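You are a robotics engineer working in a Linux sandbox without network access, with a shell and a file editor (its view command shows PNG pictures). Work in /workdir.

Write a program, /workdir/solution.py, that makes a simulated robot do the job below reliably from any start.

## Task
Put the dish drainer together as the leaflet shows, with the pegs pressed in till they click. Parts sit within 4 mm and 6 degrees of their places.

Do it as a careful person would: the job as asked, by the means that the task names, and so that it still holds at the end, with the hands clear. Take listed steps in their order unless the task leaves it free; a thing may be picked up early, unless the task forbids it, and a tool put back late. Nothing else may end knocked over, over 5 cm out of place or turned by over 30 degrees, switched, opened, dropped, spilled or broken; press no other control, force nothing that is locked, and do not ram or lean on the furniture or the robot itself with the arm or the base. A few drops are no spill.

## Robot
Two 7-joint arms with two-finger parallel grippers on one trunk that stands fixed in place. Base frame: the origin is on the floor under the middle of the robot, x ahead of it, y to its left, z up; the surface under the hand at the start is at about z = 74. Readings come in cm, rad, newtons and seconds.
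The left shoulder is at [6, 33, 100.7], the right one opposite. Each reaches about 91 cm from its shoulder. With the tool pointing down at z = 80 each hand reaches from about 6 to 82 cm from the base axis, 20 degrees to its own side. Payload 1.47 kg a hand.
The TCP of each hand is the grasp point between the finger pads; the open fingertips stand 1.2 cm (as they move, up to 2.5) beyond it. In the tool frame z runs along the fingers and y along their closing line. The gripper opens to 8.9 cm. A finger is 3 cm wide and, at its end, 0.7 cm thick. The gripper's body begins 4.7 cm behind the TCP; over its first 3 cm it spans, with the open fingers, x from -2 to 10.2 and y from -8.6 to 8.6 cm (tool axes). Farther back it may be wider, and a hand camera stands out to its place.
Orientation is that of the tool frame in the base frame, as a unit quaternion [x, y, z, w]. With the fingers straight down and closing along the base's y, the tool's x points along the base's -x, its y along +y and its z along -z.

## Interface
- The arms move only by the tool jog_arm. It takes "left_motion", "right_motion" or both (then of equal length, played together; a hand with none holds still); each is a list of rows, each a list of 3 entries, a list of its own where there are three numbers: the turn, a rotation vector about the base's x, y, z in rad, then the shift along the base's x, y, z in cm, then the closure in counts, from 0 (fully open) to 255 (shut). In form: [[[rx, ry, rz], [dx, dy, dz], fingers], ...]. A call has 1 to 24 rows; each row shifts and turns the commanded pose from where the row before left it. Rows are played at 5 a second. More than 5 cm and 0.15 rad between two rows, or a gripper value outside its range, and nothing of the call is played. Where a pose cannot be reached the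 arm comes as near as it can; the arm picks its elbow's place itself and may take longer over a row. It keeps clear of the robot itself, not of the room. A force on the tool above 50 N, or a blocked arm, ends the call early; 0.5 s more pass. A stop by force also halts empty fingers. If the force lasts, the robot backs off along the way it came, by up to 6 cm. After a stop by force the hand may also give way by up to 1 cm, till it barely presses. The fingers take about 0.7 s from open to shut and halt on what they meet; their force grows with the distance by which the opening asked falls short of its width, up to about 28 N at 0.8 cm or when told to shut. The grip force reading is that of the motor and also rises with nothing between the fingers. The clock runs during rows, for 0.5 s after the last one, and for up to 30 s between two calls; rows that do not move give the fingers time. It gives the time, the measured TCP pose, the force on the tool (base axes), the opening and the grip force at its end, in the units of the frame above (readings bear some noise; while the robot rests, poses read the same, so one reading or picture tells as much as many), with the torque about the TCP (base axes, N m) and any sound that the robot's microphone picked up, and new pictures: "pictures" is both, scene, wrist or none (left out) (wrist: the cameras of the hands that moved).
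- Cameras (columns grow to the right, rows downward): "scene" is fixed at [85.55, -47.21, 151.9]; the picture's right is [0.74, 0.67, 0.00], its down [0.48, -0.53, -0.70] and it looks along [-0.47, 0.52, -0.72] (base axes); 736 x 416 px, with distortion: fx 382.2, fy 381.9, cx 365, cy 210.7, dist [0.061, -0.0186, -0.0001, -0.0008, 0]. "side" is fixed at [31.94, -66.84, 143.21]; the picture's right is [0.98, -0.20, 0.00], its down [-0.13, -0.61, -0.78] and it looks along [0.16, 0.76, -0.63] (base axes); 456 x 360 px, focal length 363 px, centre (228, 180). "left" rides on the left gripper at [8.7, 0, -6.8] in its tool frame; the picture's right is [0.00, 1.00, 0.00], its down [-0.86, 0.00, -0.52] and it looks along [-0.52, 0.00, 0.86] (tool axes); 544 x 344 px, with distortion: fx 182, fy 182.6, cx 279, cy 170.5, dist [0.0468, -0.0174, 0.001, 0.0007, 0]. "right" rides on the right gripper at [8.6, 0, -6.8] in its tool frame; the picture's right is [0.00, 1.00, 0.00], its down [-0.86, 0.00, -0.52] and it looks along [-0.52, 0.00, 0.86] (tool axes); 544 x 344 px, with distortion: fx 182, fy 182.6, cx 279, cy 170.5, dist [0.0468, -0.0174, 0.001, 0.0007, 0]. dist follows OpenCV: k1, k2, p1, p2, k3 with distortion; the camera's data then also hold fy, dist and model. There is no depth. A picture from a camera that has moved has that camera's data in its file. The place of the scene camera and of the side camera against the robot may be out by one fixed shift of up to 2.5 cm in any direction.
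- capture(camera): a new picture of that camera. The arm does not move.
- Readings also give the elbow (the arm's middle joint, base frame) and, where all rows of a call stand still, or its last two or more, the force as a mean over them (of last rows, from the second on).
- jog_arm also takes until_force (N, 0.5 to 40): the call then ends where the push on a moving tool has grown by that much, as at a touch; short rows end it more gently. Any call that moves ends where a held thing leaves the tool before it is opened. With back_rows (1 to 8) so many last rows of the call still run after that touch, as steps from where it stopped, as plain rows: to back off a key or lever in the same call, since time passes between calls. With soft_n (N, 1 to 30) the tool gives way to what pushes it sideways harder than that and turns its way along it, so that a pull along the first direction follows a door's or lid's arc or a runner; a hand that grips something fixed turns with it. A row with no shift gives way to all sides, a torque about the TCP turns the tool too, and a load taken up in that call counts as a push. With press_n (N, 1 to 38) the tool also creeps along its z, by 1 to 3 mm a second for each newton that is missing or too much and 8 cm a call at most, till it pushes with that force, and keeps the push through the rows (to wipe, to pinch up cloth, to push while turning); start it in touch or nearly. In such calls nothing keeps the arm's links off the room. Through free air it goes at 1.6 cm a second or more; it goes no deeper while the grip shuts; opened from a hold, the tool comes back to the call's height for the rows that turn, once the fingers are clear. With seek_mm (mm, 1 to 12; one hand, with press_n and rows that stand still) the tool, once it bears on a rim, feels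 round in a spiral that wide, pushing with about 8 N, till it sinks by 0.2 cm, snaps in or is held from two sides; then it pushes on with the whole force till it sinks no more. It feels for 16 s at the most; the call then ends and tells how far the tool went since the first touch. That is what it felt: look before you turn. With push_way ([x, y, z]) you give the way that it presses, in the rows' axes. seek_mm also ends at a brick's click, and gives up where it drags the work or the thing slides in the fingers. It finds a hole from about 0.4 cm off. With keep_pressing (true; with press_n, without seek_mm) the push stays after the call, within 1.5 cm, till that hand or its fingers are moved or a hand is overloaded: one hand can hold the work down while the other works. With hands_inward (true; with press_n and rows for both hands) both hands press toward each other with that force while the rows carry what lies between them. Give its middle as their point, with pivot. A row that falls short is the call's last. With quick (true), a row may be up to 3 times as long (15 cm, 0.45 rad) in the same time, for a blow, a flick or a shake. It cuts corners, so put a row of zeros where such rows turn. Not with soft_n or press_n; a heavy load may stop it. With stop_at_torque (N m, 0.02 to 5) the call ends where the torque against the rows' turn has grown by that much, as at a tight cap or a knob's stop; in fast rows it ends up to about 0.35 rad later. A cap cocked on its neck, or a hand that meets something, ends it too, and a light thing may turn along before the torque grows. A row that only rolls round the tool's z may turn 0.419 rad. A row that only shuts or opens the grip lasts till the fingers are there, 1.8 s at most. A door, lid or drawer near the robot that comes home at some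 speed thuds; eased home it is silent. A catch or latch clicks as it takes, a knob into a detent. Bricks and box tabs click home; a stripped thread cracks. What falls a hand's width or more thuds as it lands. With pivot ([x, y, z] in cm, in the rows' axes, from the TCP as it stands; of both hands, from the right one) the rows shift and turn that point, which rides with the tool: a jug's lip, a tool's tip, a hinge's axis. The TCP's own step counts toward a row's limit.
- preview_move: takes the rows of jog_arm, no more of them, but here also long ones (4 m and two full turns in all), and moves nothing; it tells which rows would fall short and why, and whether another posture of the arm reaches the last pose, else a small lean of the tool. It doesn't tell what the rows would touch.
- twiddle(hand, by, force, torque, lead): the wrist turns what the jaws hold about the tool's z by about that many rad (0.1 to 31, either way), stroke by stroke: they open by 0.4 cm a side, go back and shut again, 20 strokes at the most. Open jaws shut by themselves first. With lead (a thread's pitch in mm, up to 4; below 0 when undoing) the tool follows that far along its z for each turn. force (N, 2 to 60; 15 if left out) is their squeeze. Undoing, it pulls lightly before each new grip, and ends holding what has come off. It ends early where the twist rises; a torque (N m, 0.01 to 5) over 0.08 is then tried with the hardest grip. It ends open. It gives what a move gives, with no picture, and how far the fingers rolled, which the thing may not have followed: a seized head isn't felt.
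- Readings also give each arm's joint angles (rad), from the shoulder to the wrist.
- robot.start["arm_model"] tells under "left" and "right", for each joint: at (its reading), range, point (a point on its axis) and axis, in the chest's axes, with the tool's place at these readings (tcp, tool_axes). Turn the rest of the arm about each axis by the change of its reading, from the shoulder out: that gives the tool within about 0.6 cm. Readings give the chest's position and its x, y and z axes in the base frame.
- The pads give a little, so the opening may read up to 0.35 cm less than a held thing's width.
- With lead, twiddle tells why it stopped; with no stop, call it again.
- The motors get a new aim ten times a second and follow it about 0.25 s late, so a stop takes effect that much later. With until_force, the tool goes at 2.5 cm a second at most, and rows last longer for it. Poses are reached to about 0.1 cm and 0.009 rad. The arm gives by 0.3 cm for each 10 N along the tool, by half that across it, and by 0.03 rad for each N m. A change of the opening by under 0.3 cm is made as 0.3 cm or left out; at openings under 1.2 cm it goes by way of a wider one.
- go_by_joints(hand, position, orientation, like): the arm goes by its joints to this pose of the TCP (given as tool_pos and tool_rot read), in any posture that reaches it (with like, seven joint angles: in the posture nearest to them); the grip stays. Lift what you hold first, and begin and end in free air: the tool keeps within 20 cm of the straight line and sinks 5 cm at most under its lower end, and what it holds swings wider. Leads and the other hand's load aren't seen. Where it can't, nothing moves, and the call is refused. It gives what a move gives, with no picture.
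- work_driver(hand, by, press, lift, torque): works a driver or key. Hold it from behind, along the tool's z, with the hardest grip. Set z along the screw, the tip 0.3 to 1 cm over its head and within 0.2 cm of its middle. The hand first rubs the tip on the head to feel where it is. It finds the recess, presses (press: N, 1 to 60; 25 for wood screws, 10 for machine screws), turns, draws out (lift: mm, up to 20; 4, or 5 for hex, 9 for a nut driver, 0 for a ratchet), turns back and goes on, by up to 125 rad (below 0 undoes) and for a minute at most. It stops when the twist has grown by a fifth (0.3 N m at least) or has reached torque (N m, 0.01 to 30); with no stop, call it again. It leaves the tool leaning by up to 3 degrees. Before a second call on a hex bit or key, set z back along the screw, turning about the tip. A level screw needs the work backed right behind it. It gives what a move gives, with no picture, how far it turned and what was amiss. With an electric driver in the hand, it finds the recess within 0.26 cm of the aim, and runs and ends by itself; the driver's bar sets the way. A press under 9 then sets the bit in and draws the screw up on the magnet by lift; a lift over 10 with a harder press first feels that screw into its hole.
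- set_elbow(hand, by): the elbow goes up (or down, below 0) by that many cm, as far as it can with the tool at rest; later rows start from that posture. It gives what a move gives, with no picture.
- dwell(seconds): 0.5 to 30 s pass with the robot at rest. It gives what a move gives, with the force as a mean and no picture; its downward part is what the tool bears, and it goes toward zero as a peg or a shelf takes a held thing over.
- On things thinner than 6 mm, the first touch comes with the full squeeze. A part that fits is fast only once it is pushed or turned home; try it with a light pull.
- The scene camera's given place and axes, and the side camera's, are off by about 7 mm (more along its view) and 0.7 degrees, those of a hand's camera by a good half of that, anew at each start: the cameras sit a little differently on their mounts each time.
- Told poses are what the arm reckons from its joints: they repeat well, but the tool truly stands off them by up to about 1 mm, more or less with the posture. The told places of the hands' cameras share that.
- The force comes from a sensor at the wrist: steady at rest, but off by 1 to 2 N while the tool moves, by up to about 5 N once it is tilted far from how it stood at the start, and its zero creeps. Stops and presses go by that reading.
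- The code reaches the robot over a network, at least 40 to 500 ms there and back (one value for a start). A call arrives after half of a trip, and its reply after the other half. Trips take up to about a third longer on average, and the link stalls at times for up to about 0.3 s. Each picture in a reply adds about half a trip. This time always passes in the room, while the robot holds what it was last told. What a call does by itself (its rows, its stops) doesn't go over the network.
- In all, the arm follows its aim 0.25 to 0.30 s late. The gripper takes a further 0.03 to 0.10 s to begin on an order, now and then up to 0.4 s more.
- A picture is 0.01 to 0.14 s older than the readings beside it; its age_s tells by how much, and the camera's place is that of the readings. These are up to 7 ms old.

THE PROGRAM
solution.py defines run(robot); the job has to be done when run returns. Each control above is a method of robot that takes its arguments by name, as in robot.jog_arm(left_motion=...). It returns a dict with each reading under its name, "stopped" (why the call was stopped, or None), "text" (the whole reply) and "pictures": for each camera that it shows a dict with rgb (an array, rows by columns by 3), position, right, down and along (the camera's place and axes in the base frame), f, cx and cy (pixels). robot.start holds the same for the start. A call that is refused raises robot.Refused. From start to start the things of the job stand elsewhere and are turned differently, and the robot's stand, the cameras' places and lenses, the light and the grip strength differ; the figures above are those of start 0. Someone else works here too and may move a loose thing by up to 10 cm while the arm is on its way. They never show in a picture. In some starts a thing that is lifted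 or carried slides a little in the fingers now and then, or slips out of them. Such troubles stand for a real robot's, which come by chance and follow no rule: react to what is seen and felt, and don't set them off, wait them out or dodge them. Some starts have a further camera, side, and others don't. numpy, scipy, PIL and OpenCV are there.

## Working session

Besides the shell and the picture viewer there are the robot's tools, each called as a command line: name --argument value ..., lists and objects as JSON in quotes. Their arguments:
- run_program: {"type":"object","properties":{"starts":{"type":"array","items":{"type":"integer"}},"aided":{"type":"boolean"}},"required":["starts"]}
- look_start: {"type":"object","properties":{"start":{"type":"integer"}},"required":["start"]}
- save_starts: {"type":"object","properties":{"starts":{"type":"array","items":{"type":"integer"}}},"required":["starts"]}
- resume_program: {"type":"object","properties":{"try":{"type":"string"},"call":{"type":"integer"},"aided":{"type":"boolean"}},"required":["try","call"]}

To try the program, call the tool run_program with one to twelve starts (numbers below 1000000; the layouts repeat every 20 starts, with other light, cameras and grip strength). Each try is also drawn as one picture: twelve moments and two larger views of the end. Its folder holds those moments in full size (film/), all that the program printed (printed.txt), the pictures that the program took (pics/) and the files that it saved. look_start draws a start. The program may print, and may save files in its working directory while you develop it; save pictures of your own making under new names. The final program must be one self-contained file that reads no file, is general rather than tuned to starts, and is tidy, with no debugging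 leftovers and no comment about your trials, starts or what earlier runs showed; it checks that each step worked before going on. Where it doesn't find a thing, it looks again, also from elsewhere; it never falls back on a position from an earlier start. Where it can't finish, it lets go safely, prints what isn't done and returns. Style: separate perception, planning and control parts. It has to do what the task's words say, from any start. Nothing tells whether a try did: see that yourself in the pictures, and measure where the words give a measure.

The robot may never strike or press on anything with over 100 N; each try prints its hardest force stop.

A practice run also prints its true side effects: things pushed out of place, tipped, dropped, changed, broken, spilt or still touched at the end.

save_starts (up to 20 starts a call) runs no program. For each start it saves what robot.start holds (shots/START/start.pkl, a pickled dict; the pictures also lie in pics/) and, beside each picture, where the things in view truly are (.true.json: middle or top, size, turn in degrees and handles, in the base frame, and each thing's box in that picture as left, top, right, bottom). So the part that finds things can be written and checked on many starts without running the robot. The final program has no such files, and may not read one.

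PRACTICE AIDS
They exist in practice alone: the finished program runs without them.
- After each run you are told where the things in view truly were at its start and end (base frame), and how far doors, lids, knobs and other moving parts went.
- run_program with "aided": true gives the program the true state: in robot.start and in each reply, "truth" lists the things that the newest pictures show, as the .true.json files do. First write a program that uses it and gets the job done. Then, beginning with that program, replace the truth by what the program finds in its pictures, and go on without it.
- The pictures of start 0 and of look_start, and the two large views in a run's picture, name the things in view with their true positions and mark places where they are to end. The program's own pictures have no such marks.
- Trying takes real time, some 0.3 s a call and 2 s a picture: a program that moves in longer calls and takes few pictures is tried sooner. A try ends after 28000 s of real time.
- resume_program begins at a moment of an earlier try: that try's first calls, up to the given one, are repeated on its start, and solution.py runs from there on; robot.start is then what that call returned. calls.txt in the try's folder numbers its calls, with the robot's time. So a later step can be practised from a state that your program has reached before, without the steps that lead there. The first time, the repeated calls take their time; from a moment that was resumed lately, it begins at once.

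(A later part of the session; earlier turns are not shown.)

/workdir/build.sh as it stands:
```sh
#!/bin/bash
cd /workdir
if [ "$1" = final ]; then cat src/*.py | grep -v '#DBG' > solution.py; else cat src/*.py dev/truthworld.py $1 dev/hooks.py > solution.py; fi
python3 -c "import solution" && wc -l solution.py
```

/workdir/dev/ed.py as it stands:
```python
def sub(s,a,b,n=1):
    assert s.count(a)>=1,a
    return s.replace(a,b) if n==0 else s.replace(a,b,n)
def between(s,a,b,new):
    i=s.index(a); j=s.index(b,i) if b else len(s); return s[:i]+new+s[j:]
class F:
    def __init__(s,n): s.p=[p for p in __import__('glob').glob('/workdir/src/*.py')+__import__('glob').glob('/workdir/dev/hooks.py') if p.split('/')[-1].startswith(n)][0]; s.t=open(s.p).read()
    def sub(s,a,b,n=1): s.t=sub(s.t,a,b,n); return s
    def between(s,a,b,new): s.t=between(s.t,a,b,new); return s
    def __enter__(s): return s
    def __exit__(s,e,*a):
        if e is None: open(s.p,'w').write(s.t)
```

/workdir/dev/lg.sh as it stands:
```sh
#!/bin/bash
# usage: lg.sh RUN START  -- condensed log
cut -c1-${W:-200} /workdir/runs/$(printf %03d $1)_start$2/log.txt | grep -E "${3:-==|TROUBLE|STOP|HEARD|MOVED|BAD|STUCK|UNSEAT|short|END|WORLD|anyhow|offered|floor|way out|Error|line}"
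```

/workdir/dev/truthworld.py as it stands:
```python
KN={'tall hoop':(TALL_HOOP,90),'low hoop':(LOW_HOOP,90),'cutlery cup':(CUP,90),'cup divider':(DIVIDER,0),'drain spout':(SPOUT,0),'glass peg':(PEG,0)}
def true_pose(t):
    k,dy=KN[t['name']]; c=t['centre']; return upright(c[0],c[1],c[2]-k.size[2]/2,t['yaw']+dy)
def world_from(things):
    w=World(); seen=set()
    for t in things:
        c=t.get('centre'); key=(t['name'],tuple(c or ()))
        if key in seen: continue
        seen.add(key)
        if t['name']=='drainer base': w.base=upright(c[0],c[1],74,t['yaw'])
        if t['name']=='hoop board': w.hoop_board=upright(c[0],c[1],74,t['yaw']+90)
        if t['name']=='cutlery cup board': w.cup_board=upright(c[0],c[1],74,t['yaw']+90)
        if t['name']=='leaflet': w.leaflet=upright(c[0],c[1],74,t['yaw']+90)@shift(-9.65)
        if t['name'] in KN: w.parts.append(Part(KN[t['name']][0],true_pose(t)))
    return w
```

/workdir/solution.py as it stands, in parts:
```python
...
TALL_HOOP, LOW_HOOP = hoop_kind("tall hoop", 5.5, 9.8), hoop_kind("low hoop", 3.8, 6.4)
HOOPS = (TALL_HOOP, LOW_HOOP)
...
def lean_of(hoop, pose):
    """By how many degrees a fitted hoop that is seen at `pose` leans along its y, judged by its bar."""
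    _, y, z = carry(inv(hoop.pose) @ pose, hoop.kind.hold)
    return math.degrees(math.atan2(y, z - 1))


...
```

```bash
cd /workdir; cat runs/034_start15/log.txt | cut -c1-180 | grep -v -E "stands (peg|cup|div|spout)" | head -80
```

```text
 base end 220 261 [-0.02 -0.16  0.02] -0.07 [0.   0.03 0.02 0.04] T d=[ 0.06 -0.04] yaw=-0.1
 stands tall hoop end 130 145 [ 0.   -0.37 -0.11] T d=[-0.05  0.    0.13] yaw=0.0 tilt=5/4.7
 stands tall hoop end 117 143 [ 0.06 -0.06 -0.07] T d=[-0.08  0.12  0.09] yaw=-0.1 tilt=0/0.6
 stands tall hoop end 122 151 [ 0.04 -0.04 -0.03] T d=[-0.06 -0.    0.05] yaw=-0.2 tilt=0/1.0
 stands tall hoop end 143 171 [-0.09 -0.02 -0.14] T d=[-0.    0.07  0.16] yaw=-0.2 tilt=0/0.7
 stands low hoop end 70 84 [-0.02 -0.12 -0.16] T d=[0.03 0.1  0.18] yaw=-0.6 tilt=0/0.6
 stands low hoop end 83 96 [-0.02 -0.12 -0.09] T d=[-0.02  0.09  0.11] yaw=-0.4 tilt=0/0.7
== level tall hoop -9.9 ('left', 2.0, np.float64(1.5500000000000027))
== level tall hoop -6.3 ('left', 2.0, np.float64(1.5500000000000063))
== level tall hoop -2.7 ('left', 2.0, np.float64(1.5500000000000098))
== level low hoop 0.9 None
== level low hoop 4.5 ('left', 1.5, np.float64(3.8971054238645615))
== straighten 0.1
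 stands tall hoop end 22 28 [ 0.02 -0.1  -0.01] T d=[-0.04  0.16  0.03] yaw=-0.9 tilt=0/0.3
== straighten -0.1
 stands tall hoop end 28 28 [ 0.   -0.06 -0.  ] T d=[-0.03  0.02  0.02] yaw=-0.3 tilt=0/0.1
== straighten 0.1
 stands tall hoop end 19 24 [ 0.01 -0.1  -0.01] T d=[-0.1   0.15  0.03] yaw=-0.5 tilt=0/0.1
== straighten 0.1
 stands low hoop end 13 14 [ 0.01 -0.08 -0.01] T d=[-0.04  0.06  0.02] yaw=0.9 tilt=0/1.0
 stands low hoop again 49 62 [ 0.01 -0.05  0.02] T d=[-0.04  0.03 -0.  ] yaw=0.6 tilt=0/0.9
 base end 216 262 [ 0.01 -0.    0.03] 0.01 [0.   0.03 0.02 0.05] T d=[ 0.05 -0.04] yaw=-0.1
 stands tall hoop end 131 147 [ 0.02 -0.37 -0.1 ] T d=[-0.06  0.01  0.12] yaw=0.0 tilt=5/4.5
 stands tall hoop end 120 137 [ 0.03 -0.01 -0.1 ] T d=[-0.05  0.09  0.12] yaw=-0.1 tilt=0/0.1
 stands tall hoop end 124 148 [ 0.03 -0.01 -0.03] T d=[-0.05 -0.02  0.06] yaw=-0.0 tilt=0/0.6
 stands tall hoop end 132 166 [-0.03  0.   -0.09] T d=[-0.06  0.06  0.11] yaw=-0.1 tilt=0/0.8
 stands low hoop end 67 80 [-0.   -0.04 -0.17] T d=[0.   0.03 0.19] yaw=-0.6 tilt=0/0.6
 stands low hoop end 84 95 [ 0.01 -0.06 -0.1 ] T d=[-0.04  0.05  0.12] yaw=0.3 tilt=0/0.8
== level tall hoop -13.5 ('left', 2.0, np.float64(1.550000000000017))
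== straighten 0.1
 stands tall hoop end 28 28 [ 0.    0.14 -0.  ] T d=[-0.02  0.03  0.03] yaw=0.5 tilt=2/1.5
 base end 222 267 [-0.02 -0.01  0.02] 0.01 [0.   0.03 0.01 0.04] T d=[ 0.07 -0.03] yaw=-0.1
 stands tall hoop end 119 150 [ 0.01  0.13 -0.13] T d=[-0.02  0.01  0.15] yaw=-0.1 tilt=2/1.9
 stands tall hoop end 113 133 [ 0.02 -0.   -0.11] T d=[-0.03  0.05  0.13] yaw=0.0 tilt=0/0.4
 stands tall hoop end 128 151 [ 0.05 -0.07 -0.07] T d=[-0.06  0.02  0.09] yaw=0.0 tilt=0/0.1
 stands tall hoop end 135 165 [-0.06 -0.04 -0.16] T d=[-0.02  0.08  0.18] yaw=-0.2 tilt=0/0.4
 stands low hoop end 67 79 [-0.03 -0.13 -0.21] T d=[0.04 0.09 0.24] yaw=-0.5 tilt=0/0.7
 stands low hoop end 79 99 [-0.   -0.12 -0.09] T d=[-0.02  0.08  0.11] yaw=0.3 tilt=0/0.2
END t 1256.9 calls 116 pics 27
```

```bash
cd /workdir; PYTHONPATH=dev python3 - <<'E'
from ed import F
with F('f_') as f:
    f.sub('''if part.kind in HOOPS and abs(lean_of(part, pose)) > 2.8]''','''if part.kind is TALL_HOOP and abs(lean_of(part, pose)) > 2.8]''')
    f.sub('''and stands up the hoops that lean.''','''and stands up the tall hoops that lean.''')
E
./build.sh final; python3 -m pyflakes solution.py 2>&1 | head; grep -n -E "dbg|tag\(|D\[" solution.py | head; cp solution.py /tmp/final_candidate.py; ./build.sh
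```

```text
2588 solution.py
python3.13: No module named pyflakes
2736 solution.py
```

run_program --starts '[30,31,32,33,34,35,36,37,38,39,200,201]'

```text
start 30: the program ran to its end; ended at 1102 s after 811 calls; force stops 0; side effects: none; picture: runs/035_start30/film.png
truly, at the start (base frame, cm): drainer base middle [40.9, 0.5, 75.6], turned -110.0 degrees; tall hoop middle [49.3, 43.8, 79.8], turned -81.0 degrees; tall hoop middle [51.6, 28.9, 79.8], turned -81.0 degrees; tall hoop middle [35.5, 34.0, 79.8], turned -81.0 degrees; tall hoop middle [36.6, 26.6, 79.8], turned -81.0 degrees; low hoop middle [50.5, 36.3, 78.1], turned -81.0 degrees; low hoop middle [34.3, 41.4, 78.1], turned -81.0 degrees; cutlery cup middle [27.2, -28.9, 79.6], turned -71.0 degrees; cup divider middle [30.9, -38.8, 80.5], turned -90.0 degrees; drain spout middle [54.7, -46.5, 75.6], turned -174.0 degrees; glass peg middle [51.9, -25.4, 80.8], turned 90.0 degrees; glass peg middle [51.9, -31.9, 80.8], turned 90.0 degrees; glass peg middle [51.9, -38.4, 80.8], turned 90.0 degrees; cutlery cup board middle [40.9, -33.4, 75.7], turned -90.0 degrees; hoop board middle [43.0, 35.2, 75.6], turned -81.0 degrees; leaflet middle [72.3, -6.3, 87.3], turned -90.0 degrees
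truly, at the end (base frame, cm): drainer base middle [40.9, 0.1, 75.6], turned -110.0 degrees; tall hoop middle [44.6, 1.6, 79.8], turned -109.0 degrees; tall hoop middle [45.8, 5.0, 79.8], turned -109.0 degrees; tall hoop middle [47.0, 8.4, 79.8], turned -109.0 degrees; tall hoop middle [48.2, 11.8, 79.8], turned -109.0 degrees; low hoop middle [42.1, -5.2, 78.1], turned -109.0 degrees; low hoop middle [43.4, -1.8, 78.1], turned -109.0 degrees; cutlery cup middle [41.0, -11.8, 79.6], turned -110.0 degrees; cup divider middle [41.0, -11.7, 80.9], turned 70.0 degrees; drain spout middle [29.7, -14.9, 75.9], turned -110.0 degrees; glass peg middle [37.7, 13.4, 81.0], turned 70.0 degrees; glass peg middle [34.9, 5.4, 81.0], turned 41.0 degrees; glass peg middle [32.0, -2.6, 81.0], turned 41.0 degrees; pepperoni pizza slice middle [46.5, -65.0, 76.0], turned -87.0 degrees; hoop board middle [43.0, 35.2, 75.6], turned -81.0 degrees; cutlery cup board middle [40.9, -33.4, 75.7], turned -90.0 degrees
Searching, as the cup isn't in its seat.
All parts are fitted.

start 31: the program ran to its end; ended at 1089 s after 606 calls; force stops 0; side effects: none; picture: runs/035_start31/film.png
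truly, at the start (base frame, cm): drainer base middle [45.6, -9.4, 75.6], turned -93.0 degrees; tall hoop middle [54.5, 30.0, 79.8], turned -102.0 degrees; tall hoop middle [51.3, 15.3, 79.8], turned -102.0 degrees; tall hoop middle [38.0, 25.9, 79.8], turned -102.0 degrees; tall hoop middle [36.4, 18.5, 79.8], turned -102.0 degrees; low hoop middle [52.9, 22.6, 78.1], turned -102.0 degrees; low hoop middle [39.6, 33.2, 78.1], turned -102.0 degrees; cutlery cup middle [45.3, -35.4, 79.6], turned 14.0 degrees; cup divider middle [39.0, -47.6, 80.5], turned -88.0 degrees; drain spout middle [46.9, -56.2, 75.6], turned 49.0 degrees; glass peg middle [59.4, -33.3, 80.8], turned 92.0 degrees; glass peg middle [59.7, -39.8, 80.8], turned 92.0 degrees; glass peg middle [60.0, -46.3, 80.8], turned 92.0 degrees; hoop board middle [45.5, 24.2, 75.6], turned -102.0 degrees; cutlery cup board middle [48.8, -41.7, 75.7], turned -88.0 degrees
truly, at the end (base frame, cm): drainer base middle [45.5, -9.5, 75.6], turned -93.0 degrees; tall hoop middle [48.7, -7.0, 79.8], turned -93.0 degrees; tall hoop middle [48.8, -3.4, 79.8], turned -93.0 degrees; tall hoop middle [49.0, 0.2, 79.8], turned -93.0 degrees; tall hoop middle [49.2, 3.8, 79.8], turned -93.0 degrees; low hoop middle [48.3, -14.2, 78.1], turned -92.0 degrees; low hoop middle [48.5, -10.6, 78.1], turned -93.0 degrees; cutlery cup middle [49.2, -20.8, 79.6], turned 87.0 degrees; cup divider middle [49.1, -20.8, 80.9], turned 87.0 degrees; drain spout middle [39.1, -27.1, 75.9], turned -93.0 degrees; glass peg middle [38.7, 2.4, 81.0], turned 57.0 degrees; glass peg middle [38.3, -6.1, 81.0], turned 57.0 degrees; glass peg middle [37.9, -14.5, 81.0], turned 27.0 degrees; cutlery cup board middle [48.8, -41.7, 75.7],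 turned -88.0 degrees
All parts are fitted.

start 32: the program ran to its end; ended at 1039 s after 652 calls; force stops 0; side effects: none; picture: runs/035_start32/film.png
truly, at the start (base frame, cm): drainer base middle [51.8, 3.8, 75.6], turned 8.0 degrees; tall hoop middle [57.3, 46.9, 79.8], turned -80.0 degrees; tall hoop middle [59.9, 32.1, 79.8], turned -80.0 degrees; tall hoop middle [43.6, 36.9, 79.8], turned -80.0 degrees; tall hoop middle [44.9, 29.5, 79.8], turned -80.0 degrees; low hoop middle [58.6, 39.5, 78.1], turned -80.0 degrees; low hoop middle [42.4, 44.3, 78.1], turned -80.0 degrees; cutlery cup middle [54.4, -32.4, 79.6], turned -29.0 degrees; cup divider middle [42.5, -28.7, 80.5], turned -98.0 degrees; drain spout middle [35.4, -30.8, 75.7], turned -146.0 degrees; glass peg middle [65.1, -18.2, 80.8], turned 82.0 degrees; glass peg middle [64.2, -24.6, 80.8], turned 82.0 degrees; glass peg middle [63.3, -31.1, 80.8], turned 82.0 degrees; cutlery cup board middle [53.1, -24.6, 75.7], turned -98.0 degrees; hoop board middle [51.1, 38.2, 75.6], turned -80.0 degrees
truly, at the end (base frame, cm): drainer base middle [51.8, 3.8, 75.6], turned 8.0 degrees; tall hoop middle [48.7, 6.4, 79.8], turned -171.0 degrees; tall hoop middle [45.1, 5.9, 79.8], turned -172.0 degrees; tall hoop middle [41.6, 5.3, 79.8], turned -171.0 degrees; tall hoop middle [38.2, 4.9, 79.8], turned -172.0 degrees; low hoop middle [55.8, 7.5, 78.1], turned -172.0 degrees; low hoop middle [52.2, 6.9, 78.1], turned -172.0 degrees; cutlery cup middle [62.4, 9.6, 79.6], turned 8.0 degrees; cup divider middle [62.4, 9.6, 80.9], turned -172.0 degrees; drain spout middle [70.3, 0.9, 75.9], turned 8.0 degrees; glass peg middle [41.6, -5.1, 81.0], turned 98.0 degrees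; glass peg middle [50.0, -3.9, 81.0], turned 98.0 degrees; glass peg middle [58.4, -2.6, 81.0], turned 98.0 degrees
All parts are fitted.

start 33: the program ran to its end; ended at 2691 s after 1787 calls; force stops 0; side effects: none; picture: runs/035_start33/film.png
truly, at the start (base frame, cm): drainer base middle [44.7, 3.9, 75.6], turned -97.0 degrees; tall hoop middle [52.6, 44.2, 79.8], turned -85.0 degrees; tall hoop middle [54.0, 29.2, 79.8], turned -85.0 degrees; tall hoop middle [38.2, 35.3, 79.8], turned -85.0 degrees; tall hoop middle [38.9, 27.8, 79.8], turned -85.0 degrees; low hoop middle [53.3, 36.7, 78.1], turned -85.0 degrees; low hoop middle [37.5, 42.8, 78.1], turned -85.0 degrees; cutlery cup middle [43.1, -26.4, 79.6], turned 49.0 degrees; cup divider middle [35.0, -40.5, 80.5], turned -88.0 degrees; drain spout middle [46.3, -43.1, 76.0], turned -166.0 degrees; glass peg middle [55.6, -26.4, 80.8], turned 92.0 degrees; glass peg middle [55.7, -32.9, 80.8], turned 92.0 degrees; glass peg middle [55.9, -39.4, 80.8], turned 92.0 degrees; hoop board middle [45.7, 36.0, 75.6], turned -85.0 degrees; cutlery cup board middle [44.8, -34.7, 75.7], turned -88.0 degrees; leaflet middle [71.7, -5.1, 87.3], turned -91.0 degrees
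truly, at the end (base frame, cm): drainer base middle [44.7, 3.9, 75.6], turned -97.0 degrees; tall hoop middle [48.0, 6.2, 79.8], turned -97.0 degrees; tall hoop middle [48.4, 9.7, 79.8], turned -97.0 degrees; tall hoop middle [48.9, 13.3, 79.8], turned -97.0 degrees; tall hoop middle [49.4, 16.9, 79.8], turned -97.0 degrees; low hoop middle [47.0, -0.9, 78.1], turned -97.0 degrees; low hoop middle [47.5, 2.6, 78.1], turned -97.0 degrees; cutlery cup middle [47.4, -7.8, 79.6], turned 83.0 degrees; cup divider middle [41.2, 2.0, 77.5], turned 140.0 degrees; drain spout middle [36.9, -13.2, 75.9], turned -97.0 degrees; glass peg middle [57.4, -24.4, 80.8], turned 88.0 degrees; glass peg middle [57.1, -30.9, 80.8], turned 88.0 degrees; glass peg middle [56.9, -37.4, 80.8], turned 88.0 degrees; pepperoni pizza slice middle [46.5, -65.0, 76.0], turned -87.0 degrees; hoop board middle [45.7, 36.0, 75.6], turned -85.0 degrees; cutlery cup board middle [46.1, -32.0, 75.7], turned -92.0 degrees
truly, parts that move: pizza box right front ear turns from 90 (shut) to 0 (open) degrees: -0 at the start, -0 to -0 on the way, -0 at the end
Searching, as the divider slipped out of the fingers.
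Looking again, as the fingers missed the divider.
Looking again, as the divider isn't where it was.
Searching, as the divider slipped out of the fingers.
Searching, as the divider slipped out of the fingers.
Searching, as the divider slipped out of the fingers.
Searching, as the divider slipped out of the fingers.
Searching, as the divider slipped out of the fingers.
Searching, as the divider slipped out of the fingers.
Looking again, as the divider wasn't found.
Looking again, as the divider wasn't found.
Not fitted: divider, peg, peg, peg

start 34: the program ran to its end; ended at 1516 s after 936 calls; force stops 0; side effects: none; picture: runs/035_start34/film.png
truly, at the start (base frame, cm): drainer base middle [45.3, 8.0, 75.6], turned -18.0 degrees; tall hoop middle [54.3, 46.3, 79.8], turned -94.0 degrees; tall hoop middle [53.3, 31.3, 79.8], turned -94.0 degrees; tall hoop middle [38.6, 39.9, 79.8], turned -94.0 degrees; tall hoop middle [38.1, 32.4, 79.8], turned -94.0 degrees; low hoop middle [53.8, 38.8, 78.1], turned -94.0 degrees; low hoop middle [39.2, 47.4, 78.1], turned -94.0 degrees; cutlery cup middle [32.5, -16.9, 79.4], turned -125.0 degrees; cup divider middle [37.9, -35.3, 80.5], turned -87.0 degrees; drain spout middle [52.2, -33.5, 76.0], turned -73.0 degrees; glass peg middle [58.1, -20.7, 80.8], turned 93.0 degrees; glass peg middle [58.5, -27.2, 80.8], turned 93.0 degrees; glass peg middle [58.9, -33.6, 80.8], turned 93.0 degrees; hoop board middle [46.2, 39.3, 75.6], turned -94.0 degrees; cutlery cup board middle [47.6, -29.3, 75.7], turned -87.0 degrees; leaflet middle [75.9, 8.1, 87.3], turned -92.0 degrees
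truly, at the end (base frame, cm): drainer base middle [45.3, 8.0, 75.6], turned -18.0 degrees; tall hoop middle [40.2, 12.8, 79.8], turned -18.0 degrees; tall hoop middle [43.7, 11.7, 79.8], turned -18.0 degrees; tall hoop middle [36.7, 13.9, 79.8], turned -18.0 degrees; tall hoop middle [33.3, 15.0, 79.8], turned -17.0 degrees; low hoop middle [50.4, 9.5, 78.1], turned -18.0 degrees; low hoop middle [47.0, 10.6, 78.1], turned 162.0 degrees; cutlery cup middle [57.3, 8.6, 79.6], turned -18.0 degrees; cup divider middle [57.4, 8.6, 80.9], turned 162.0 degrees; drain spout middle [60.7, -2.6, 75.9], turned -18.0 degrees; glass peg middle [32.1, 4.5, 81.0], turned 72.0 degrees; glass peg middle [40.2, 1.9, 81.0], turned 74.0 degrees; glass peg middle [48.2, -0.7, 81.0], turned 72.0 degrees; hoop board middle [46.2, 39.3, 75.6], turned -94.0 degrees; pepperoni pizza slice middle [51.5, -60.0, 76.0], turned -87.0 degrees
Searching, as the tall hoop slipped out of the fingers.
Searching, as the low hoop slipped out of the fingers.
Searching, as the low hoop slipped out of the fingers.
All parts are fitted.

start 35: the program ran to its end; ended at 934 s after 570 calls; force stops 0; side effects: none; picture: runs/035_start35/film.png
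truly, at the start (base frame, cm): drainer base middle [63.9, 0.2, 75.6], turned -109.0 degrees; tall hoop middle [67.3, 44.5, 79.8], turned -78.0 degrees; tall hoop middle [70.5, 29.9, 79.8], turned -78.0 degrees; tall hoop middle [54.0, 34.0, 79.8], turned -78.0 degrees; tall hoop middle [55.6, 26.6, 79.8], turned -78.0 degrees; low hoop middle [68.9, 37.2, 78.1], turned -78.0 degrees; low hoop middle [52.5, 41.3, 78.1], turned -78.0 degrees; cutlery cup middle [56.6, -33.2, 79.6], turned -40.0 degrees; cup divider middle [48.6, -37.6, 80.5], turned -90.0 degrees; drain spout middle [69.4, -43.6, 76.0], turned -146.0 degrees; glass peg middle [69.7, -24.1, 80.8], turned 90.0 degrees; glass peg middle [69.6, -30.6, 80.8], turned 90.0 degrees; glass peg middle [69.6, -37.1, 80.8], turned 90.0 degrees; hoop board middle [61.5, 35.6, 75.6], turned -78.0 degrees; pepperoni pizza slice middle [66.5, -65.0, 76.0], turned -87.0 degrees
truly, at the end (base frame, cm): drainer base middle [63.9, 0.2, 75.6], turned -109.0 degrees; tall hoop middle [67.6, 1.8, 79.8], turned -109.0 degrees; tall hoop middle [68.8, 5.2, 79.8], turned -109.0 degrees; tall hoop middle [69.9, 8.6, 79.8], turned -109.0 degrees; tall hoop middle [71.2, 12.0, 79.8], turned -109.0 degrees; low hoop middle [65.2, -5.0, 78.1], turned -109.0 degrees; low hoop middle [66.4, -1.6, 78.1], turned -109.0 degrees; cutlery cup middle [64.2, -11.6, 79.6], turned -109.0 degrees; cup divider middle [64.2, -11.6, 80.9], turned -109.0 degrees; drain spout middle [52.8, -14.9, 75.9], turned -109.0 degrees; glass peg middle [60.7, 13.6, 81.0], turned 131.0 degrees; glass peg middle [57.9, 5.6, 81.0], turned 42.0 degrees; glass peg middle [55.0, -2.5, 81.0], turned 41.0 degrees
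All parts are fitted.

start 36: the program ran to its end; ended at 964 s after 602 calls; force stops 0; side effects: none; picture: runs/035_start36/film.png
truly, at the start (base frame, cm): drainer base middle [51.8, 7.1, 75.6], turned -88.0 degrees; tall hoop middle [53.4, 47.1, 79.8], turned -94.0 degrees; tall hoop middle [52.4, 32.1, 79.8], turned -94.0 degrees; tall hoop middle [37.8, 40.6, 79.8], turned -94.0 degrees; tall hoop middle [37.3, 33.1, 79.8], turned -94.0 degrees; low hoop middle [52.9, 39.6, 78.1], turned -94.0 degrees; low hoop middle [38.2, 48.1, 78.1], turned -94.0 degrees; cutlery cup middle [36.4, -16.1, 79.5], turned -32.0 degrees; cup divider middle [33.0, -34.2, 80.5], turned -94.0 degrees; drain spout middle [60.6, -28.2, 75.6], turned -29.0 degrees; glass peg middle [54.8, -22.2, 80.8], turned 86.0 degrees; glass peg middle [54.4, -28.7, 80.8], turned 86.0 degrees; glass peg middle [53.9, -35.1, 80.8], turned 86.0 degrees; cutlery cup board middle [43.3, -29.4, 75.7], turned -94.0 degrees; hoop board middle [45.3, 40.1, 75.6], turned -94.0 degrees
truly, at the end (base frame, cm): drainer base middle [51.8, 7.1, 75.6], turned -88.0 degrees; tall hoop middle [54.7, 9.9, 79.8], turned -88.0 degrees; tall hoop middle [54.5, 13.5, 79.8], turned -88.0 degrees; tall hoop middle [54.5, 17.1, 79.8], turned -88.0 degrees; tall hoop middle [54.4, 20.7, 79.8], turned -88.0 degrees; low hoop middle [55.0, 2.7, 78.1], turned -88.0 degrees; low hoop middle [54.8, 6.3, 78.1], turned -88.0 degrees; cutlery cup middle [56.4, -3.9, 79.6], turned -88.0 degrees; cup divider middle [56.4, -3.8, 80.9], turned -88.0 degrees; drain spout middle [46.8, -11.0, 75.9], turned -88.0 degrees; glass peg middle [44.0, 18.4, 81.0], turned 62.0 degrees; glass peg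 middle [44.3, 9.9, 81.0], turned 62.0 degrees; glass peg middle [44.6, 1.4, 81.0], turned 32.0 degrees; hoop board middle [45.3, 40.1, 75.6], turned -94.0 degrees; pepperoni pizza slice middle [51.5, -60.0, 76.0], turned -87.0 degrees; cutlery cup board middle [43.3, -29.4, 75.7], turned -94.0 degrees
All parts are fitted.

start 37: the program ran to its end; ended at 1368 s after 879 calls; force stops 0; side effects: none; picture: runs/035_start37/film.png
truly, at the start (base frame, cm): drainer base middle [60.8, -1.7, 75.6], turned -3.0 degrees; tall hoop middle [70.2, 43.3, 79.8], turned -80.0 degrees; tall hoop middle [72.8, 28.6, 79.8], turned -80.0 degrees; tall hoop middle [56.5, 33.2, 79.8], turned -80.0 degrees; tall hoop middle [57.9, 25.9, 79.8], turned -80.0 degrees; low hoop middle [71.5, 35.9, 78.1], turned -80.0 degrees; low hoop middle [55.2, 40.6, 78.1], turned -80.0 degrees; cutlery cup middle [46.5, -23.0, 79.6], turned 52.0 degrees; cup divider middle [50.4, -38.3, 80.5], turned -92.0 degrees; drain spout middle [61.8, -31.6, 76.0], turned -80.0 degrees; glass peg middle [71.8, -25.5, 80.8], turned 88.0 degrees; glass peg middle [71.6, -32.0, 80.8], turned 88.0 degrees; glass peg middle [71.4, -38.5, 80.8], turned 88.0 degrees; cutlery cup board middle [60.6, -33.1, 75.7], turned -92.0 degrees
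truly, at the end (base frame, cm): drainer base middle [60.8, -1.7, 75.6], turned -3.0 degrees; tall hoop middle [54.7, 1.5, 79.8], turned 178.0 degrees; tall hoop middle [58.3, 1.4, 79.8], turned 177.0 degrees; tall hoop middle [51.0, 1.7, 79.8], turned 177.0 degrees; tall hoop middle [47.5, 1.9, 79.8], turned 177.0 degrees; low hoop middle [65.5, 1.1, 78.1], turned 177.0 degrees; low hoop middle [61.9, 1.2, 78.1], turned -3.0 degrees; cutlery cup middle [72.3, 2.0, 79.6], turned -3.0 degrees; cup divider middle [72.3, 2.0, 80.9], turned -3.0 degrees; drain spout middle [78.5, -8.0, 75.9], turned -3.0 degrees; glass peg middle [49.0, -8.6, 81.0], turned 88.0 degrees; glass peg middle [57.5, -9.0, 81.0], turned 70.0 degrees; glass peg middle [66.0, -9.4, 81.0], turned 75.0 degrees
Searching, as the low hoop slipped out of the fingers.
All parts are fitted.

start 38: the program ran to its end; ended at 1023 s after 672 calls; force stops 0; side effects: none; picture: runs/035_start38/film.png
truly, at the start (base frame, cm): drainer base middle [45.1, 0.2, 75.6], turned -94.0 degrees; tall hoop middle [48.2, 41.8, 79.8], turned -92.0 degrees; tall hoop middle [47.7, 26.8, 79.8], turned -92.0 degrees; tall hoop middle [32.8, 34.8, 79.8], turned -92.0 degrees; tall hoop middle [32.6, 27.3, 79.8], turned -92.0 degrees; low hoop middle [48.0, 34.3, 78.1], turned -92.0 degrees; low hoop middle [33.0, 42.3, 78.1], turned -92.0 degrees; cutlery cup middle [42.2, -24.2, 79.6], turned -50.0 degrees; cup divider middle [31.4, -39.7, 80.5], turned -84.0 degrees; drain spout middle [31.7, -27.9, 76.0], turned 54.0 degrees; glass peg middle [51.0, -24.2, 80.8], turned 96.0 degrees; glass peg middle [51.6, -30.7, 80.8], turned 96.0 degrees; glass peg middle [52.2, -37.1, 80.8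], turned 96.0 degrees; cutlery cup board middle [40.8, -33.2, 75.7], turned -84.0 degrees; leaflet middle [71.5, -1.3, 87.3], turned -92.0 degrees; hoop board middle [40.4, 34.6, 75.6], turned -92.0 degrees
truly, at the end (base frame, cm): drainer base middle [45.1, 0.2, 75.6], turned -94.0 degrees; tall hoop middle [48.2, 2.7, 79.8], turned -94.0 degrees; tall hoop middle [48.5, 6.2, 79.8], turned -94.0 degrees; tall hoop middle [48.7, 9.8, 79.8], turned -94.0 degrees; tall hoop middle [49.0, 13.5, 79.8], turned -94.0 degrees; low hoop middle [47.8, -4.5, 78.1], turned -94.0 degrees; low hoop middle [48.0, -0.9, 78.1], turned -94.0 degrees; cutlery cup middle [48.5, -11.2, 79.6], turned -94.0 degrees; cup divider middle [48.5, -11.1, 80.9], turned 86.0 degrees; drain spout middle [38.4, -17.3, 75.9], turned -94.0 degrees; glass peg middle [38.5, 12.2, 81.0], turned 55.0 degrees; glass peg middle [37.9, 3.8, 81.0], turned 56.0 degrees; glass peg middle [37.3, -4.7, 81.0], turned 56.0 degrees; hoop board middle [40.4, 34.6, 75.6], turned -92.0 degrees; pepperoni pizza slice middle [46.5, -65.0, 76.0], turned -87.0 degrees; cutlery cup board middle [40.8, -33.2, 75.7], turned -84.0 degrees
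All parts are fitted.

start 39: the program ran to its end; ended at 914 s after 560 calls; force stops 0; side effects: none; picture: runs/035_start39/film.png
truly, at the start (base frame, cm): drainer base middle [45.6, -16.0, 75.6], turned -178.0 degrees; tall hoop middle [51.7, 32.2, 79.8], turned -68.0 degrees; tall hoop middle [57.3, 18.3, 79.8], turned -68.0 degrees; tall hoop middle [40.4, 19.6, 79.8], turned -68.0 degrees; tall hoop middle [43.2, 12.6, 79.8], turned -68.0 degrees; low hoop middle [54.5, 25.3, 78.1], turned -68.0 degrees; low hoop middle [37.6, 26.6, 78.1], turned -68.0 degrees; cutlery cup middle [49.6, -40.2, 79.6], turned -2.0 degrees; cup divider middle [35.3, -50.5, 80.5], turned -87.0 degrees; drain spout middle [46.0, -53.4, 76.0], turned -5.0 degrees; glass peg middle [55.6, -35.8, 80.8], turned 93.0 degrees; glass peg middle [55.9, -42.3, 80.8], turned 93.0 degrees; glass peg middle [56.3, -48.8, 80.8], turned 93.0 degrees; cutlery cup board middle [45.0, -44.4, 75.7], turned -87.0 degrees; hoop board middle [47.4, 22.4, 75.6], turned -68.0 degrees; pepperoni pizza slice middle [51.5, -75.0, 76.0], turned -87.0 degrees
truly, at the end (base frame, cm): drainer base middle [45.6, -16.0, 75.6], turned -178.0 degrees; tall hoop middle [48.4, -18.9, 79.8], turned -178.0 degrees; tall hoop middle [52.0, -18.8, 79.8], turned -178.0 degrees; tall hoop middle [55.6, -18.7, 79.8], turned -178.0 degrees; tall hoop middle [59.2, -18.6, 79.8], turned -178.0 degrees; low hoop middle [41.2, -19.2, 78.1], turned -178.0 degrees; low hoop middle [44.8, -19.1, 78.1], turned -178.0 degrees; cutlery cup middle [34.5, -20.6, 79.6], turned 2.0 degrees; cup divider middle [34.6, -20.6, 80.9], turned 2.0 degrees; drain spout middle [27.5, -11.1, 75.9],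 turned -178.0 degrees; glass peg middle [56.9, -8.1, 81.0], turned 31.0 degrees; glass peg middle [48.4, -8.4, 81.0], turned 31.0 degrees; glass peg middle [39.8, -8.6, 81.0], turned 32.0 degrees; cutlery cup board middle [45.0, -44.4, 75.7], turned -87.0 degrees
All parts are fitted.

start 200: the program ran to its end; ended at 982 s after 585 calls; force stops 0; side effects: none; picture: runs/035_start200/film.png
truly, at the start (base frame, cm): drainer base middle [45.8, 7.8, 75.6], turned -165.0 degrees; tall hoop middle [57.4, 53.1, 79.8], turned -96.0 degrees; tall hoop middle [55.9, 38.2, 79.8], turned -96.0 degrees; tall hoop middle [41.6, 47.2, 79.8], turned -96.0 degrees; tall hoop middle [40.8, 39.7, 79.8], turned -96.0 degrees; low hoop middle [56.7, 45.6, 78.1], turned -96.0 degrees; low hoop middle [42.3, 54.7, 78.1], turned -96.0 degrees; cutlery cup middle [35.3, -16.4, 79.6], turned 44.0 degrees; cup divider middle [40.5, -30.7, 80.5], turned -87.0 degrees; drain spout middle [53.1, -31.5, 76.0], turned 34.0 degrees; glass peg middle [60.8, -16.2, 80.8], turned 93.0 degrees; glass peg middle [61.1, -22.7, 80.8], turned 93.0 degrees; glass peg middle [61.5, -29.2, 80.8], turned 93.0 degrees; hoop board middle [49.1, 46.4, 75.6], turned -96.0 degrees; cutlery cup board middle [50.2, -24.7, 75.7], turned -87.0 degrees
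truly, at the end (base frame, cm): drainer base middle [45.8, 7.8, 75.6], turned -165.0 degrees; tall hoop middle [49.2, 5.6, 79.8], turned -165.0 degrees; tall hoop middle [52.7, 6.5, 79.8], turned -165.0 degrees; tall hoop middle [56.0, 7.4, 79.8], turned -165.0 degrees; tall hoop middle [59.6, 8.4, 79.8], turned -165.0 degrees; low hoop middle [42.2, 3.7, 78.1], turned -165.0 degrees; low hoop middle [45.7, 4.6, 78.1], turned -165.0 degrees; cutlery cup middle [36.1, 0.8, 79.6], turned -165.0 degrees; cup divider middle [36.0, 0.8, 80.9], turned -165.0 degrees; drain spout middle [27.1, 8.4, 75.9], turned -165.0 degrees; glass peg middle [55.0, 17.9, 81.0], turned 104.0 degrees; glass peg middle [46.8, 15.8, 81.0], turned 45.0 degrees; glass peg middle [38.5, 13.6, 81.0], turned 45.0 degrees; hoop board middle [49.1, 46.4, 75.6], turned -96.0 degrees; pepperoni pizza slice middle [51.5, -55.0, 76.0], turned -87.0 degrees
All parts are fitted.

start 201: the program ran to its end; ended at 1922 s after 1214 calls; force stops 0; side effects: none; picture: runs/035_start201/film.png
truly, at the start (base frame, cm): drainer base middle [60.3, 1.8, 75.6], turned -15.0 degrees; tall hoop middle [72.0, 42.1, 79.8], turned -90.0 degrees; tall hoop middle [72.0, 27.1, 79.8], turned -90.0 degrees; tall hoop middle [56.8, 34.6, 79.8], turned -90.0 degrees; tall hoop middle [56.8, 27.1, 79.8], turned -90.0 degrees; low hoop middle [72.0, 34.6, 78.1], turned -90.0 degrees; low hoop middle [56.8, 42.1, 78.1], turned -90.0 degrees; cutlery cup middle [44.9, -23.6, 79.4], turned 158.0 degrees; cup divider middle [51.4, -40.0, 80.5], turned -92.0 degrees; drain spout middle [60.5, -44.4, 76.0], turned -148.0 degrees; glass peg middle [72.9, -27.2, 80.8], turned 88.0 degrees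; glass peg middle [72.6, -33.7, 80.8], turned 88.0 degrees; glass peg middle [72.4, -40.2, 80.8], turned 88.0 degrees; cutlery cup board middle [61.6, -34.8, 75.7], turned -92.0 degrees
truly, at the end (base frame, cm): drainer base middle [60.3, 1.8, 75.6], turned -15.0 degrees; tall hoop middle [72.0, 42.1, 79.8], turned -90.0 degrees; tall hoop middle [72.0, 27.1, 79.8], turned -90.0 degrees; tall hoop middle [56.8, 34.6, 79.8], turned -90.0 degrees; tall hoop middle [50.8, 5.3, 75.2], turned 60.0 degrees; low hoop middle [72.0, 34.6, 78.1], turned -90.0 degrees; low hoop middle [56.8, 42.1, 78.1], turned -90.0 degrees; cutlery cup middle [44.9, -23.6, 79.4], turned 158.0 degrees; cup divider middle [51.4, -40.0, 80.5], turned -92.0 degrees; drain spout middle [76.1, -8.1, 75.9], turned -15.0 degrees; glass peg middle [72.9, -27.2, 80.8], turned 88.0 degrees; glass peg middle [72.6, -33.7, 80.8], turned 88.0 degrees; glass peg middle [72.4, -40.2, 80.8], turned 88.0 degrees
Searching, as the tall hoop isn't in its seat.
Searching, as the tall hoop slipped out of the fingers.
Looking again, as the tall hoop can't be brought to its place.
Looking again, as the tall hoop can't be brought to its place.
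Looking again, as the tall hoop can't be brought to its place.
Looking again, as the tall hoop can't be brought to its place.
Looking again, as the tall hoop can't be brought to its place.
Looking again, as the tall hoop can't be brought to its place.
Looking again, as the tall hoop can't be brought to its place.
Looking again, as the tall hoop can't be brought to its place.
Not fitted: tall hoop, tall hoop, tall hoop, tall hoop, low hoop, low hoop, cup, divider, peg, peg, peg
```

```bash
cd /workdir; ls runs/035_start33; W=190 dev/lg.sh 35 33 '==|TROUBLE|grip|floor|anyhow|STOP|way out|short|in cup' | sed -n '/== 8div/,$p' | head -90
```

```text
calls.txt
film
film.png
log.txt
pics
printed.txt
shots.pkl
solution.py
== 8div_ right cost 0.0 lean 0 w 0.3 at [ 0.   0.  10.3] fitting True aside False t 635.9 call 428
 grip 0.32 25.5 [ 0.1  0.1 -0.6]
TROUBLE 8div_hover the divider slipped out of the fingers call 454
  STOP 455 search stopped in row 1 (right hand): the held thing left the tool; the commanded pose is now the measured one 1.81 0.0 [24.04, 51.92, 107.92] [39.01, -24.81, 98.98]
 anyhow divider [(489, 497), (489, 497), (489, 497), (489, 497)] T-
 anyhow divider [(447, 479), (449, 479), (447, 479)] T-
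== 8div_ right cost 2.6 lean 0 w 4.76 at [0.  0.  4.4] fitting False aside False t 708.1 call 481
 floor -0.095 [-0.8  0.   0.6]
 grip 4.51 4.1 [-0.1  1.4 11.7]
TROUBLE 8div_at the fingers missed the divider call 505
 anyhow divider [(481, 487), (481, 487), (481, 487), (481, 487), (325, 490), (344, 487)] T-
 anyhow divider [(451, 479)] T-
== 8div_ right cost 3.1 lean 0 w 4.76 at [0.  0.  4.4] fitting False aside False t 899.8 call 603
TROUBLE 8div_at the divider isn't where it was call 623
 anyhow divider [(471, 479), (471, 479), (316, 474), (471, 479), (471, 479), (338, 476)] T-
 anyhow divider [(495, 506)] T-
== 8div_ right cost 2.9 lean 1 w 4.76 at [0.  0.  5.6] fitting False aside False t 1087.4 call 724
 floor -0.04 [-0.1  0.1 -0.3]
 grip 4.81 13.4 [ 1.2 -0.7  8.3]
  STOP 750 lift stopped in row 4 (right hand): the held thing left the tool; the commanded pose is now the measured one 1.81 4.24 [24.04, 52.04, 108.01] [44.83, -38.04, 78.77]
TROUBLE 8div_lift the divider slipped out of the fingers call 750
 anyhow divider [(481, 489), (481, 489), (481, 489), (323, 491), (481, 489), (482, 490)] T-
 anyhow divider [(494, 505)] T-
== 8div_ right cost 2.9 lean 1 w 4.76 at [0.  0.  5.6] fitting False aside False t 1168.7 call 775
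 floor -0.056 [ 0.2 -0.1  0.1]
 grip 4.81 13.9 [-1.  -0.4  9.9]
  STOP 797 lift stopped in row 3 (right hand): the held thing left the tool; the commanded pose is now the measured one 1.81 4.24 [24.05, 52.04, 108.01] [44.63, -37.86, 78.68]
TROUBLE 8div_lift the divider slipped out of the fingers call 797
 anyhow divider [(479, 488), (480, 490), (478, 488), (478, 488), (478, 488), (315, 489)] T-
 anyhow divider [(483, 503), (483, 503)] T-
== 8div_ right cost 3.8 lean 1 w 4.76 at [0. 0. 2.] fitting False aside False t 1246.3 call 822
 floor -0.025 [-0.1  0.  -0.5]
 grip 4.81 13.8 [-1.5 -1.1 11. ]
  STOP 845 lift stopped in row 4 (right hand): the held thing left the tool; the commanded pose is now the measured one 1.81 4.24 [24.04, 52.05, 108.01] [41.02, -38.27, 78.77]
TROUBLE 8div_lift the divider slipped out of the fingers call 845
 anyhow divider [(480, 490), (479, 489), (481, 490), (317, 488)] T-
 anyhow divider [(492, 505)] T-
== 8div_ right cost 3.5 lean 1 w 4.76 at [0.  0.  4.4] fitting False aside False t 1324.3 call 870
 floor -0.056 [0.1 0.  0.2]
 grip 4.81 13.3 [-0.4  0.7  9.2]
  STOP 892 lift stopped in row 4 (right hand): the held thing left the tool; the commanded pose is now the measured one 1.81 4.24 [24.04, 52.04, 108.02] [43.51, -37.72, 78.82]
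TROUBLE 8div_lift the divider slipped out of the fingers call 892
 anyhow divider [(486, 490), (483, 489), (485, 490), (340, 489)] T-
 anyhow divider [(492, 505)] T-
== 8div_ right cost 3.1 lean 1 w 4.76 at [0.  0.  4.4] fitting False aside False t 1400.5 call 917
 floor -0.043 [ 0.4  0.2 -0.3]
 grip 4.81 14.3 [-0.2 -0.1  9.2]
  STOP 939 lift stopped in row 4 (right hand): the held thing left the tool; the commanded pose is now the measured one 1.81 4.24 [24.04, 52.05, 108.01] [43.43, -37.67, 78.78]
TROUBLE 8div_lift the divider slipped out of the fingers call 939
 anyhow divider [(483, 491), (483, 491), (483, 491), (483, 491)] T-
 anyhow divider [(494, 505), (333, 506), (492, 506)] T-
== 8div_ right cost 4.1 lean 1 w 4.76 at [0. 0. 2.] fitting False aside False t 1476.6 call 964
 floor -0.018 [ 0.   0.  -0.6]
 grip 4.81 14.0 [-1.2 -0.8 10. ]
== hand over to left cost 1.2 fitting True w 0.3 at [ 0.   0.  10.3] leans 45 45 call 989
 grip 0.0 22.4 [0.2 0.  0.4]
  STOP 1012 take stopped in row 1 (right hand): the held thing left the tool; the commanded pose is now the measured one 2.67 4.24 [45.2, 0.75, 96.73] [45.95, -4.43, 89.05]
TROUBLE 8div_take the divider slipped out of the fingers call 1013
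 in cup 145 244 [-3.05  0.02  0.76 -2.75 -0.05  9.75]
 anyhow divider [(76, 252), (76, 131), (44, 221), (67, 248), (73, 271), (106, 269)] T-
 anyhow divider [(86, 263), (70, 226), (91, 304), (69, 279), (77, 308), (94, 268)] T-
 in cup 136 217 [ 4.29 -0.21 -0.03  4.28 -0.13  8.97]
 anyhow divider [(50, 176), (69, 188), (41, 184), (68, 223), (46, 179), (71, 211)] T-
 anyhow divider [(109, 229), (64, 204), (93, 252), (135, 302), (66, 176), (59, 191)] T-
 in cup 141 236 [-2.97 -0.13  0.67 -2.75 -0.21  9.67]
 anyhow divider [(43, 118), (42, 148), (45, 131), (101, 311), (37, 147), (38, 155)] T-
 anyhow divider [(15, 44), (35, 104), (63, 159), (40, 110), (59, 152), (53, 153)] T-
 anyhow divider [(169, 265), (153, 260), (154, 268), (171, 265), (148, 240), (179, 269)] T-
 anyhow divider [(206, 481), (252, 491), (215, 493), (237, 496), (142, 494), (140, 485)] T-
 anyhow divider [(208, 247), (163, 203), (164, 219), (178, 250), (246, 402), (200, 263)] T-
 anyhow divider [(200, 505), (172, 509), (224, 504), (157, 504), (248, 515), (163, 511)] T-
 anyhow divider [(30, 104), (25, 101), (54, 139), (62, 160), (59, 140), (36, 105)] T-
 anyhow divider [(39, 112), (63, 141), (32, 94), (103, 222), (48, 116), (34, 103)] T-
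 anyhow divider [(222, 368), (193, 342), (211, 343), (233, 349), (209, 372), (209, 368)] T-
 anyhow divider [(260, 509), (243, 466), (230, 510), (259, 510), (236, 480), (225, 482)] T-
 anyhow divider [(143, 295), (233, 351), (128, 294), (226, 343), (222, 336), (211, 351)] T-
 anyhow divider [(216, 495), (241, 527), (225, 525), (309, 525), (254, 526), (309, 522)] T-
 anyhow divider [(41, 232), (38, 248), (51, 264), (32, 245), (39, 235), (46, 236)] T-
 anyhow divider [(149, 259), (139, 243), (126, 250), (134, 244), (128, 216), (146, 259)] T-
 anyhow divider [(156, 367), (63, 421), (152, 365), (163, 379), (84, 429), (81, 413)] T-
TROUBLE 8div_Rclose the divider wasn't found call 1360
 in cup 147 215 [ 4.23 -0.15  0.04  4.35 -0.19  9.04]
 anyhow divider [(56, 102), (87, 191), (113, 191), (43, 109), (58, 167), (124, 297)] T-
 anyhow divider [(111, 302), (106, 308), (107, 313), (110, 325), (120, 344), (143, 336)] T-
 anyhow divider [(109, 195), (106, 197), (94, 178), (112, 218), (114, 188), (71, 206)] T-
 anyhow divider [(135, 379), (122, 302), (109, 319), (104, 256), (109, 314), (112, 329)] T-
 anyhow divider [(83, 226), (37, 78), (106, 267), (54, 201), (30, 72), (94, 263)] T-
 anyhow divider [(107, 287), (98, 262), (117, 288), (113, 277), (105, 284), (104, 253)] T-
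 anyhow divider [(80, 257), (49, 121), (74, 201), (48, 133), (80, 195), (91, 240)] T-
 anyhow divider [(75, 162), (58, 240), (68, 254), (90, 206), (67, 229), (90, 274)] T-
```

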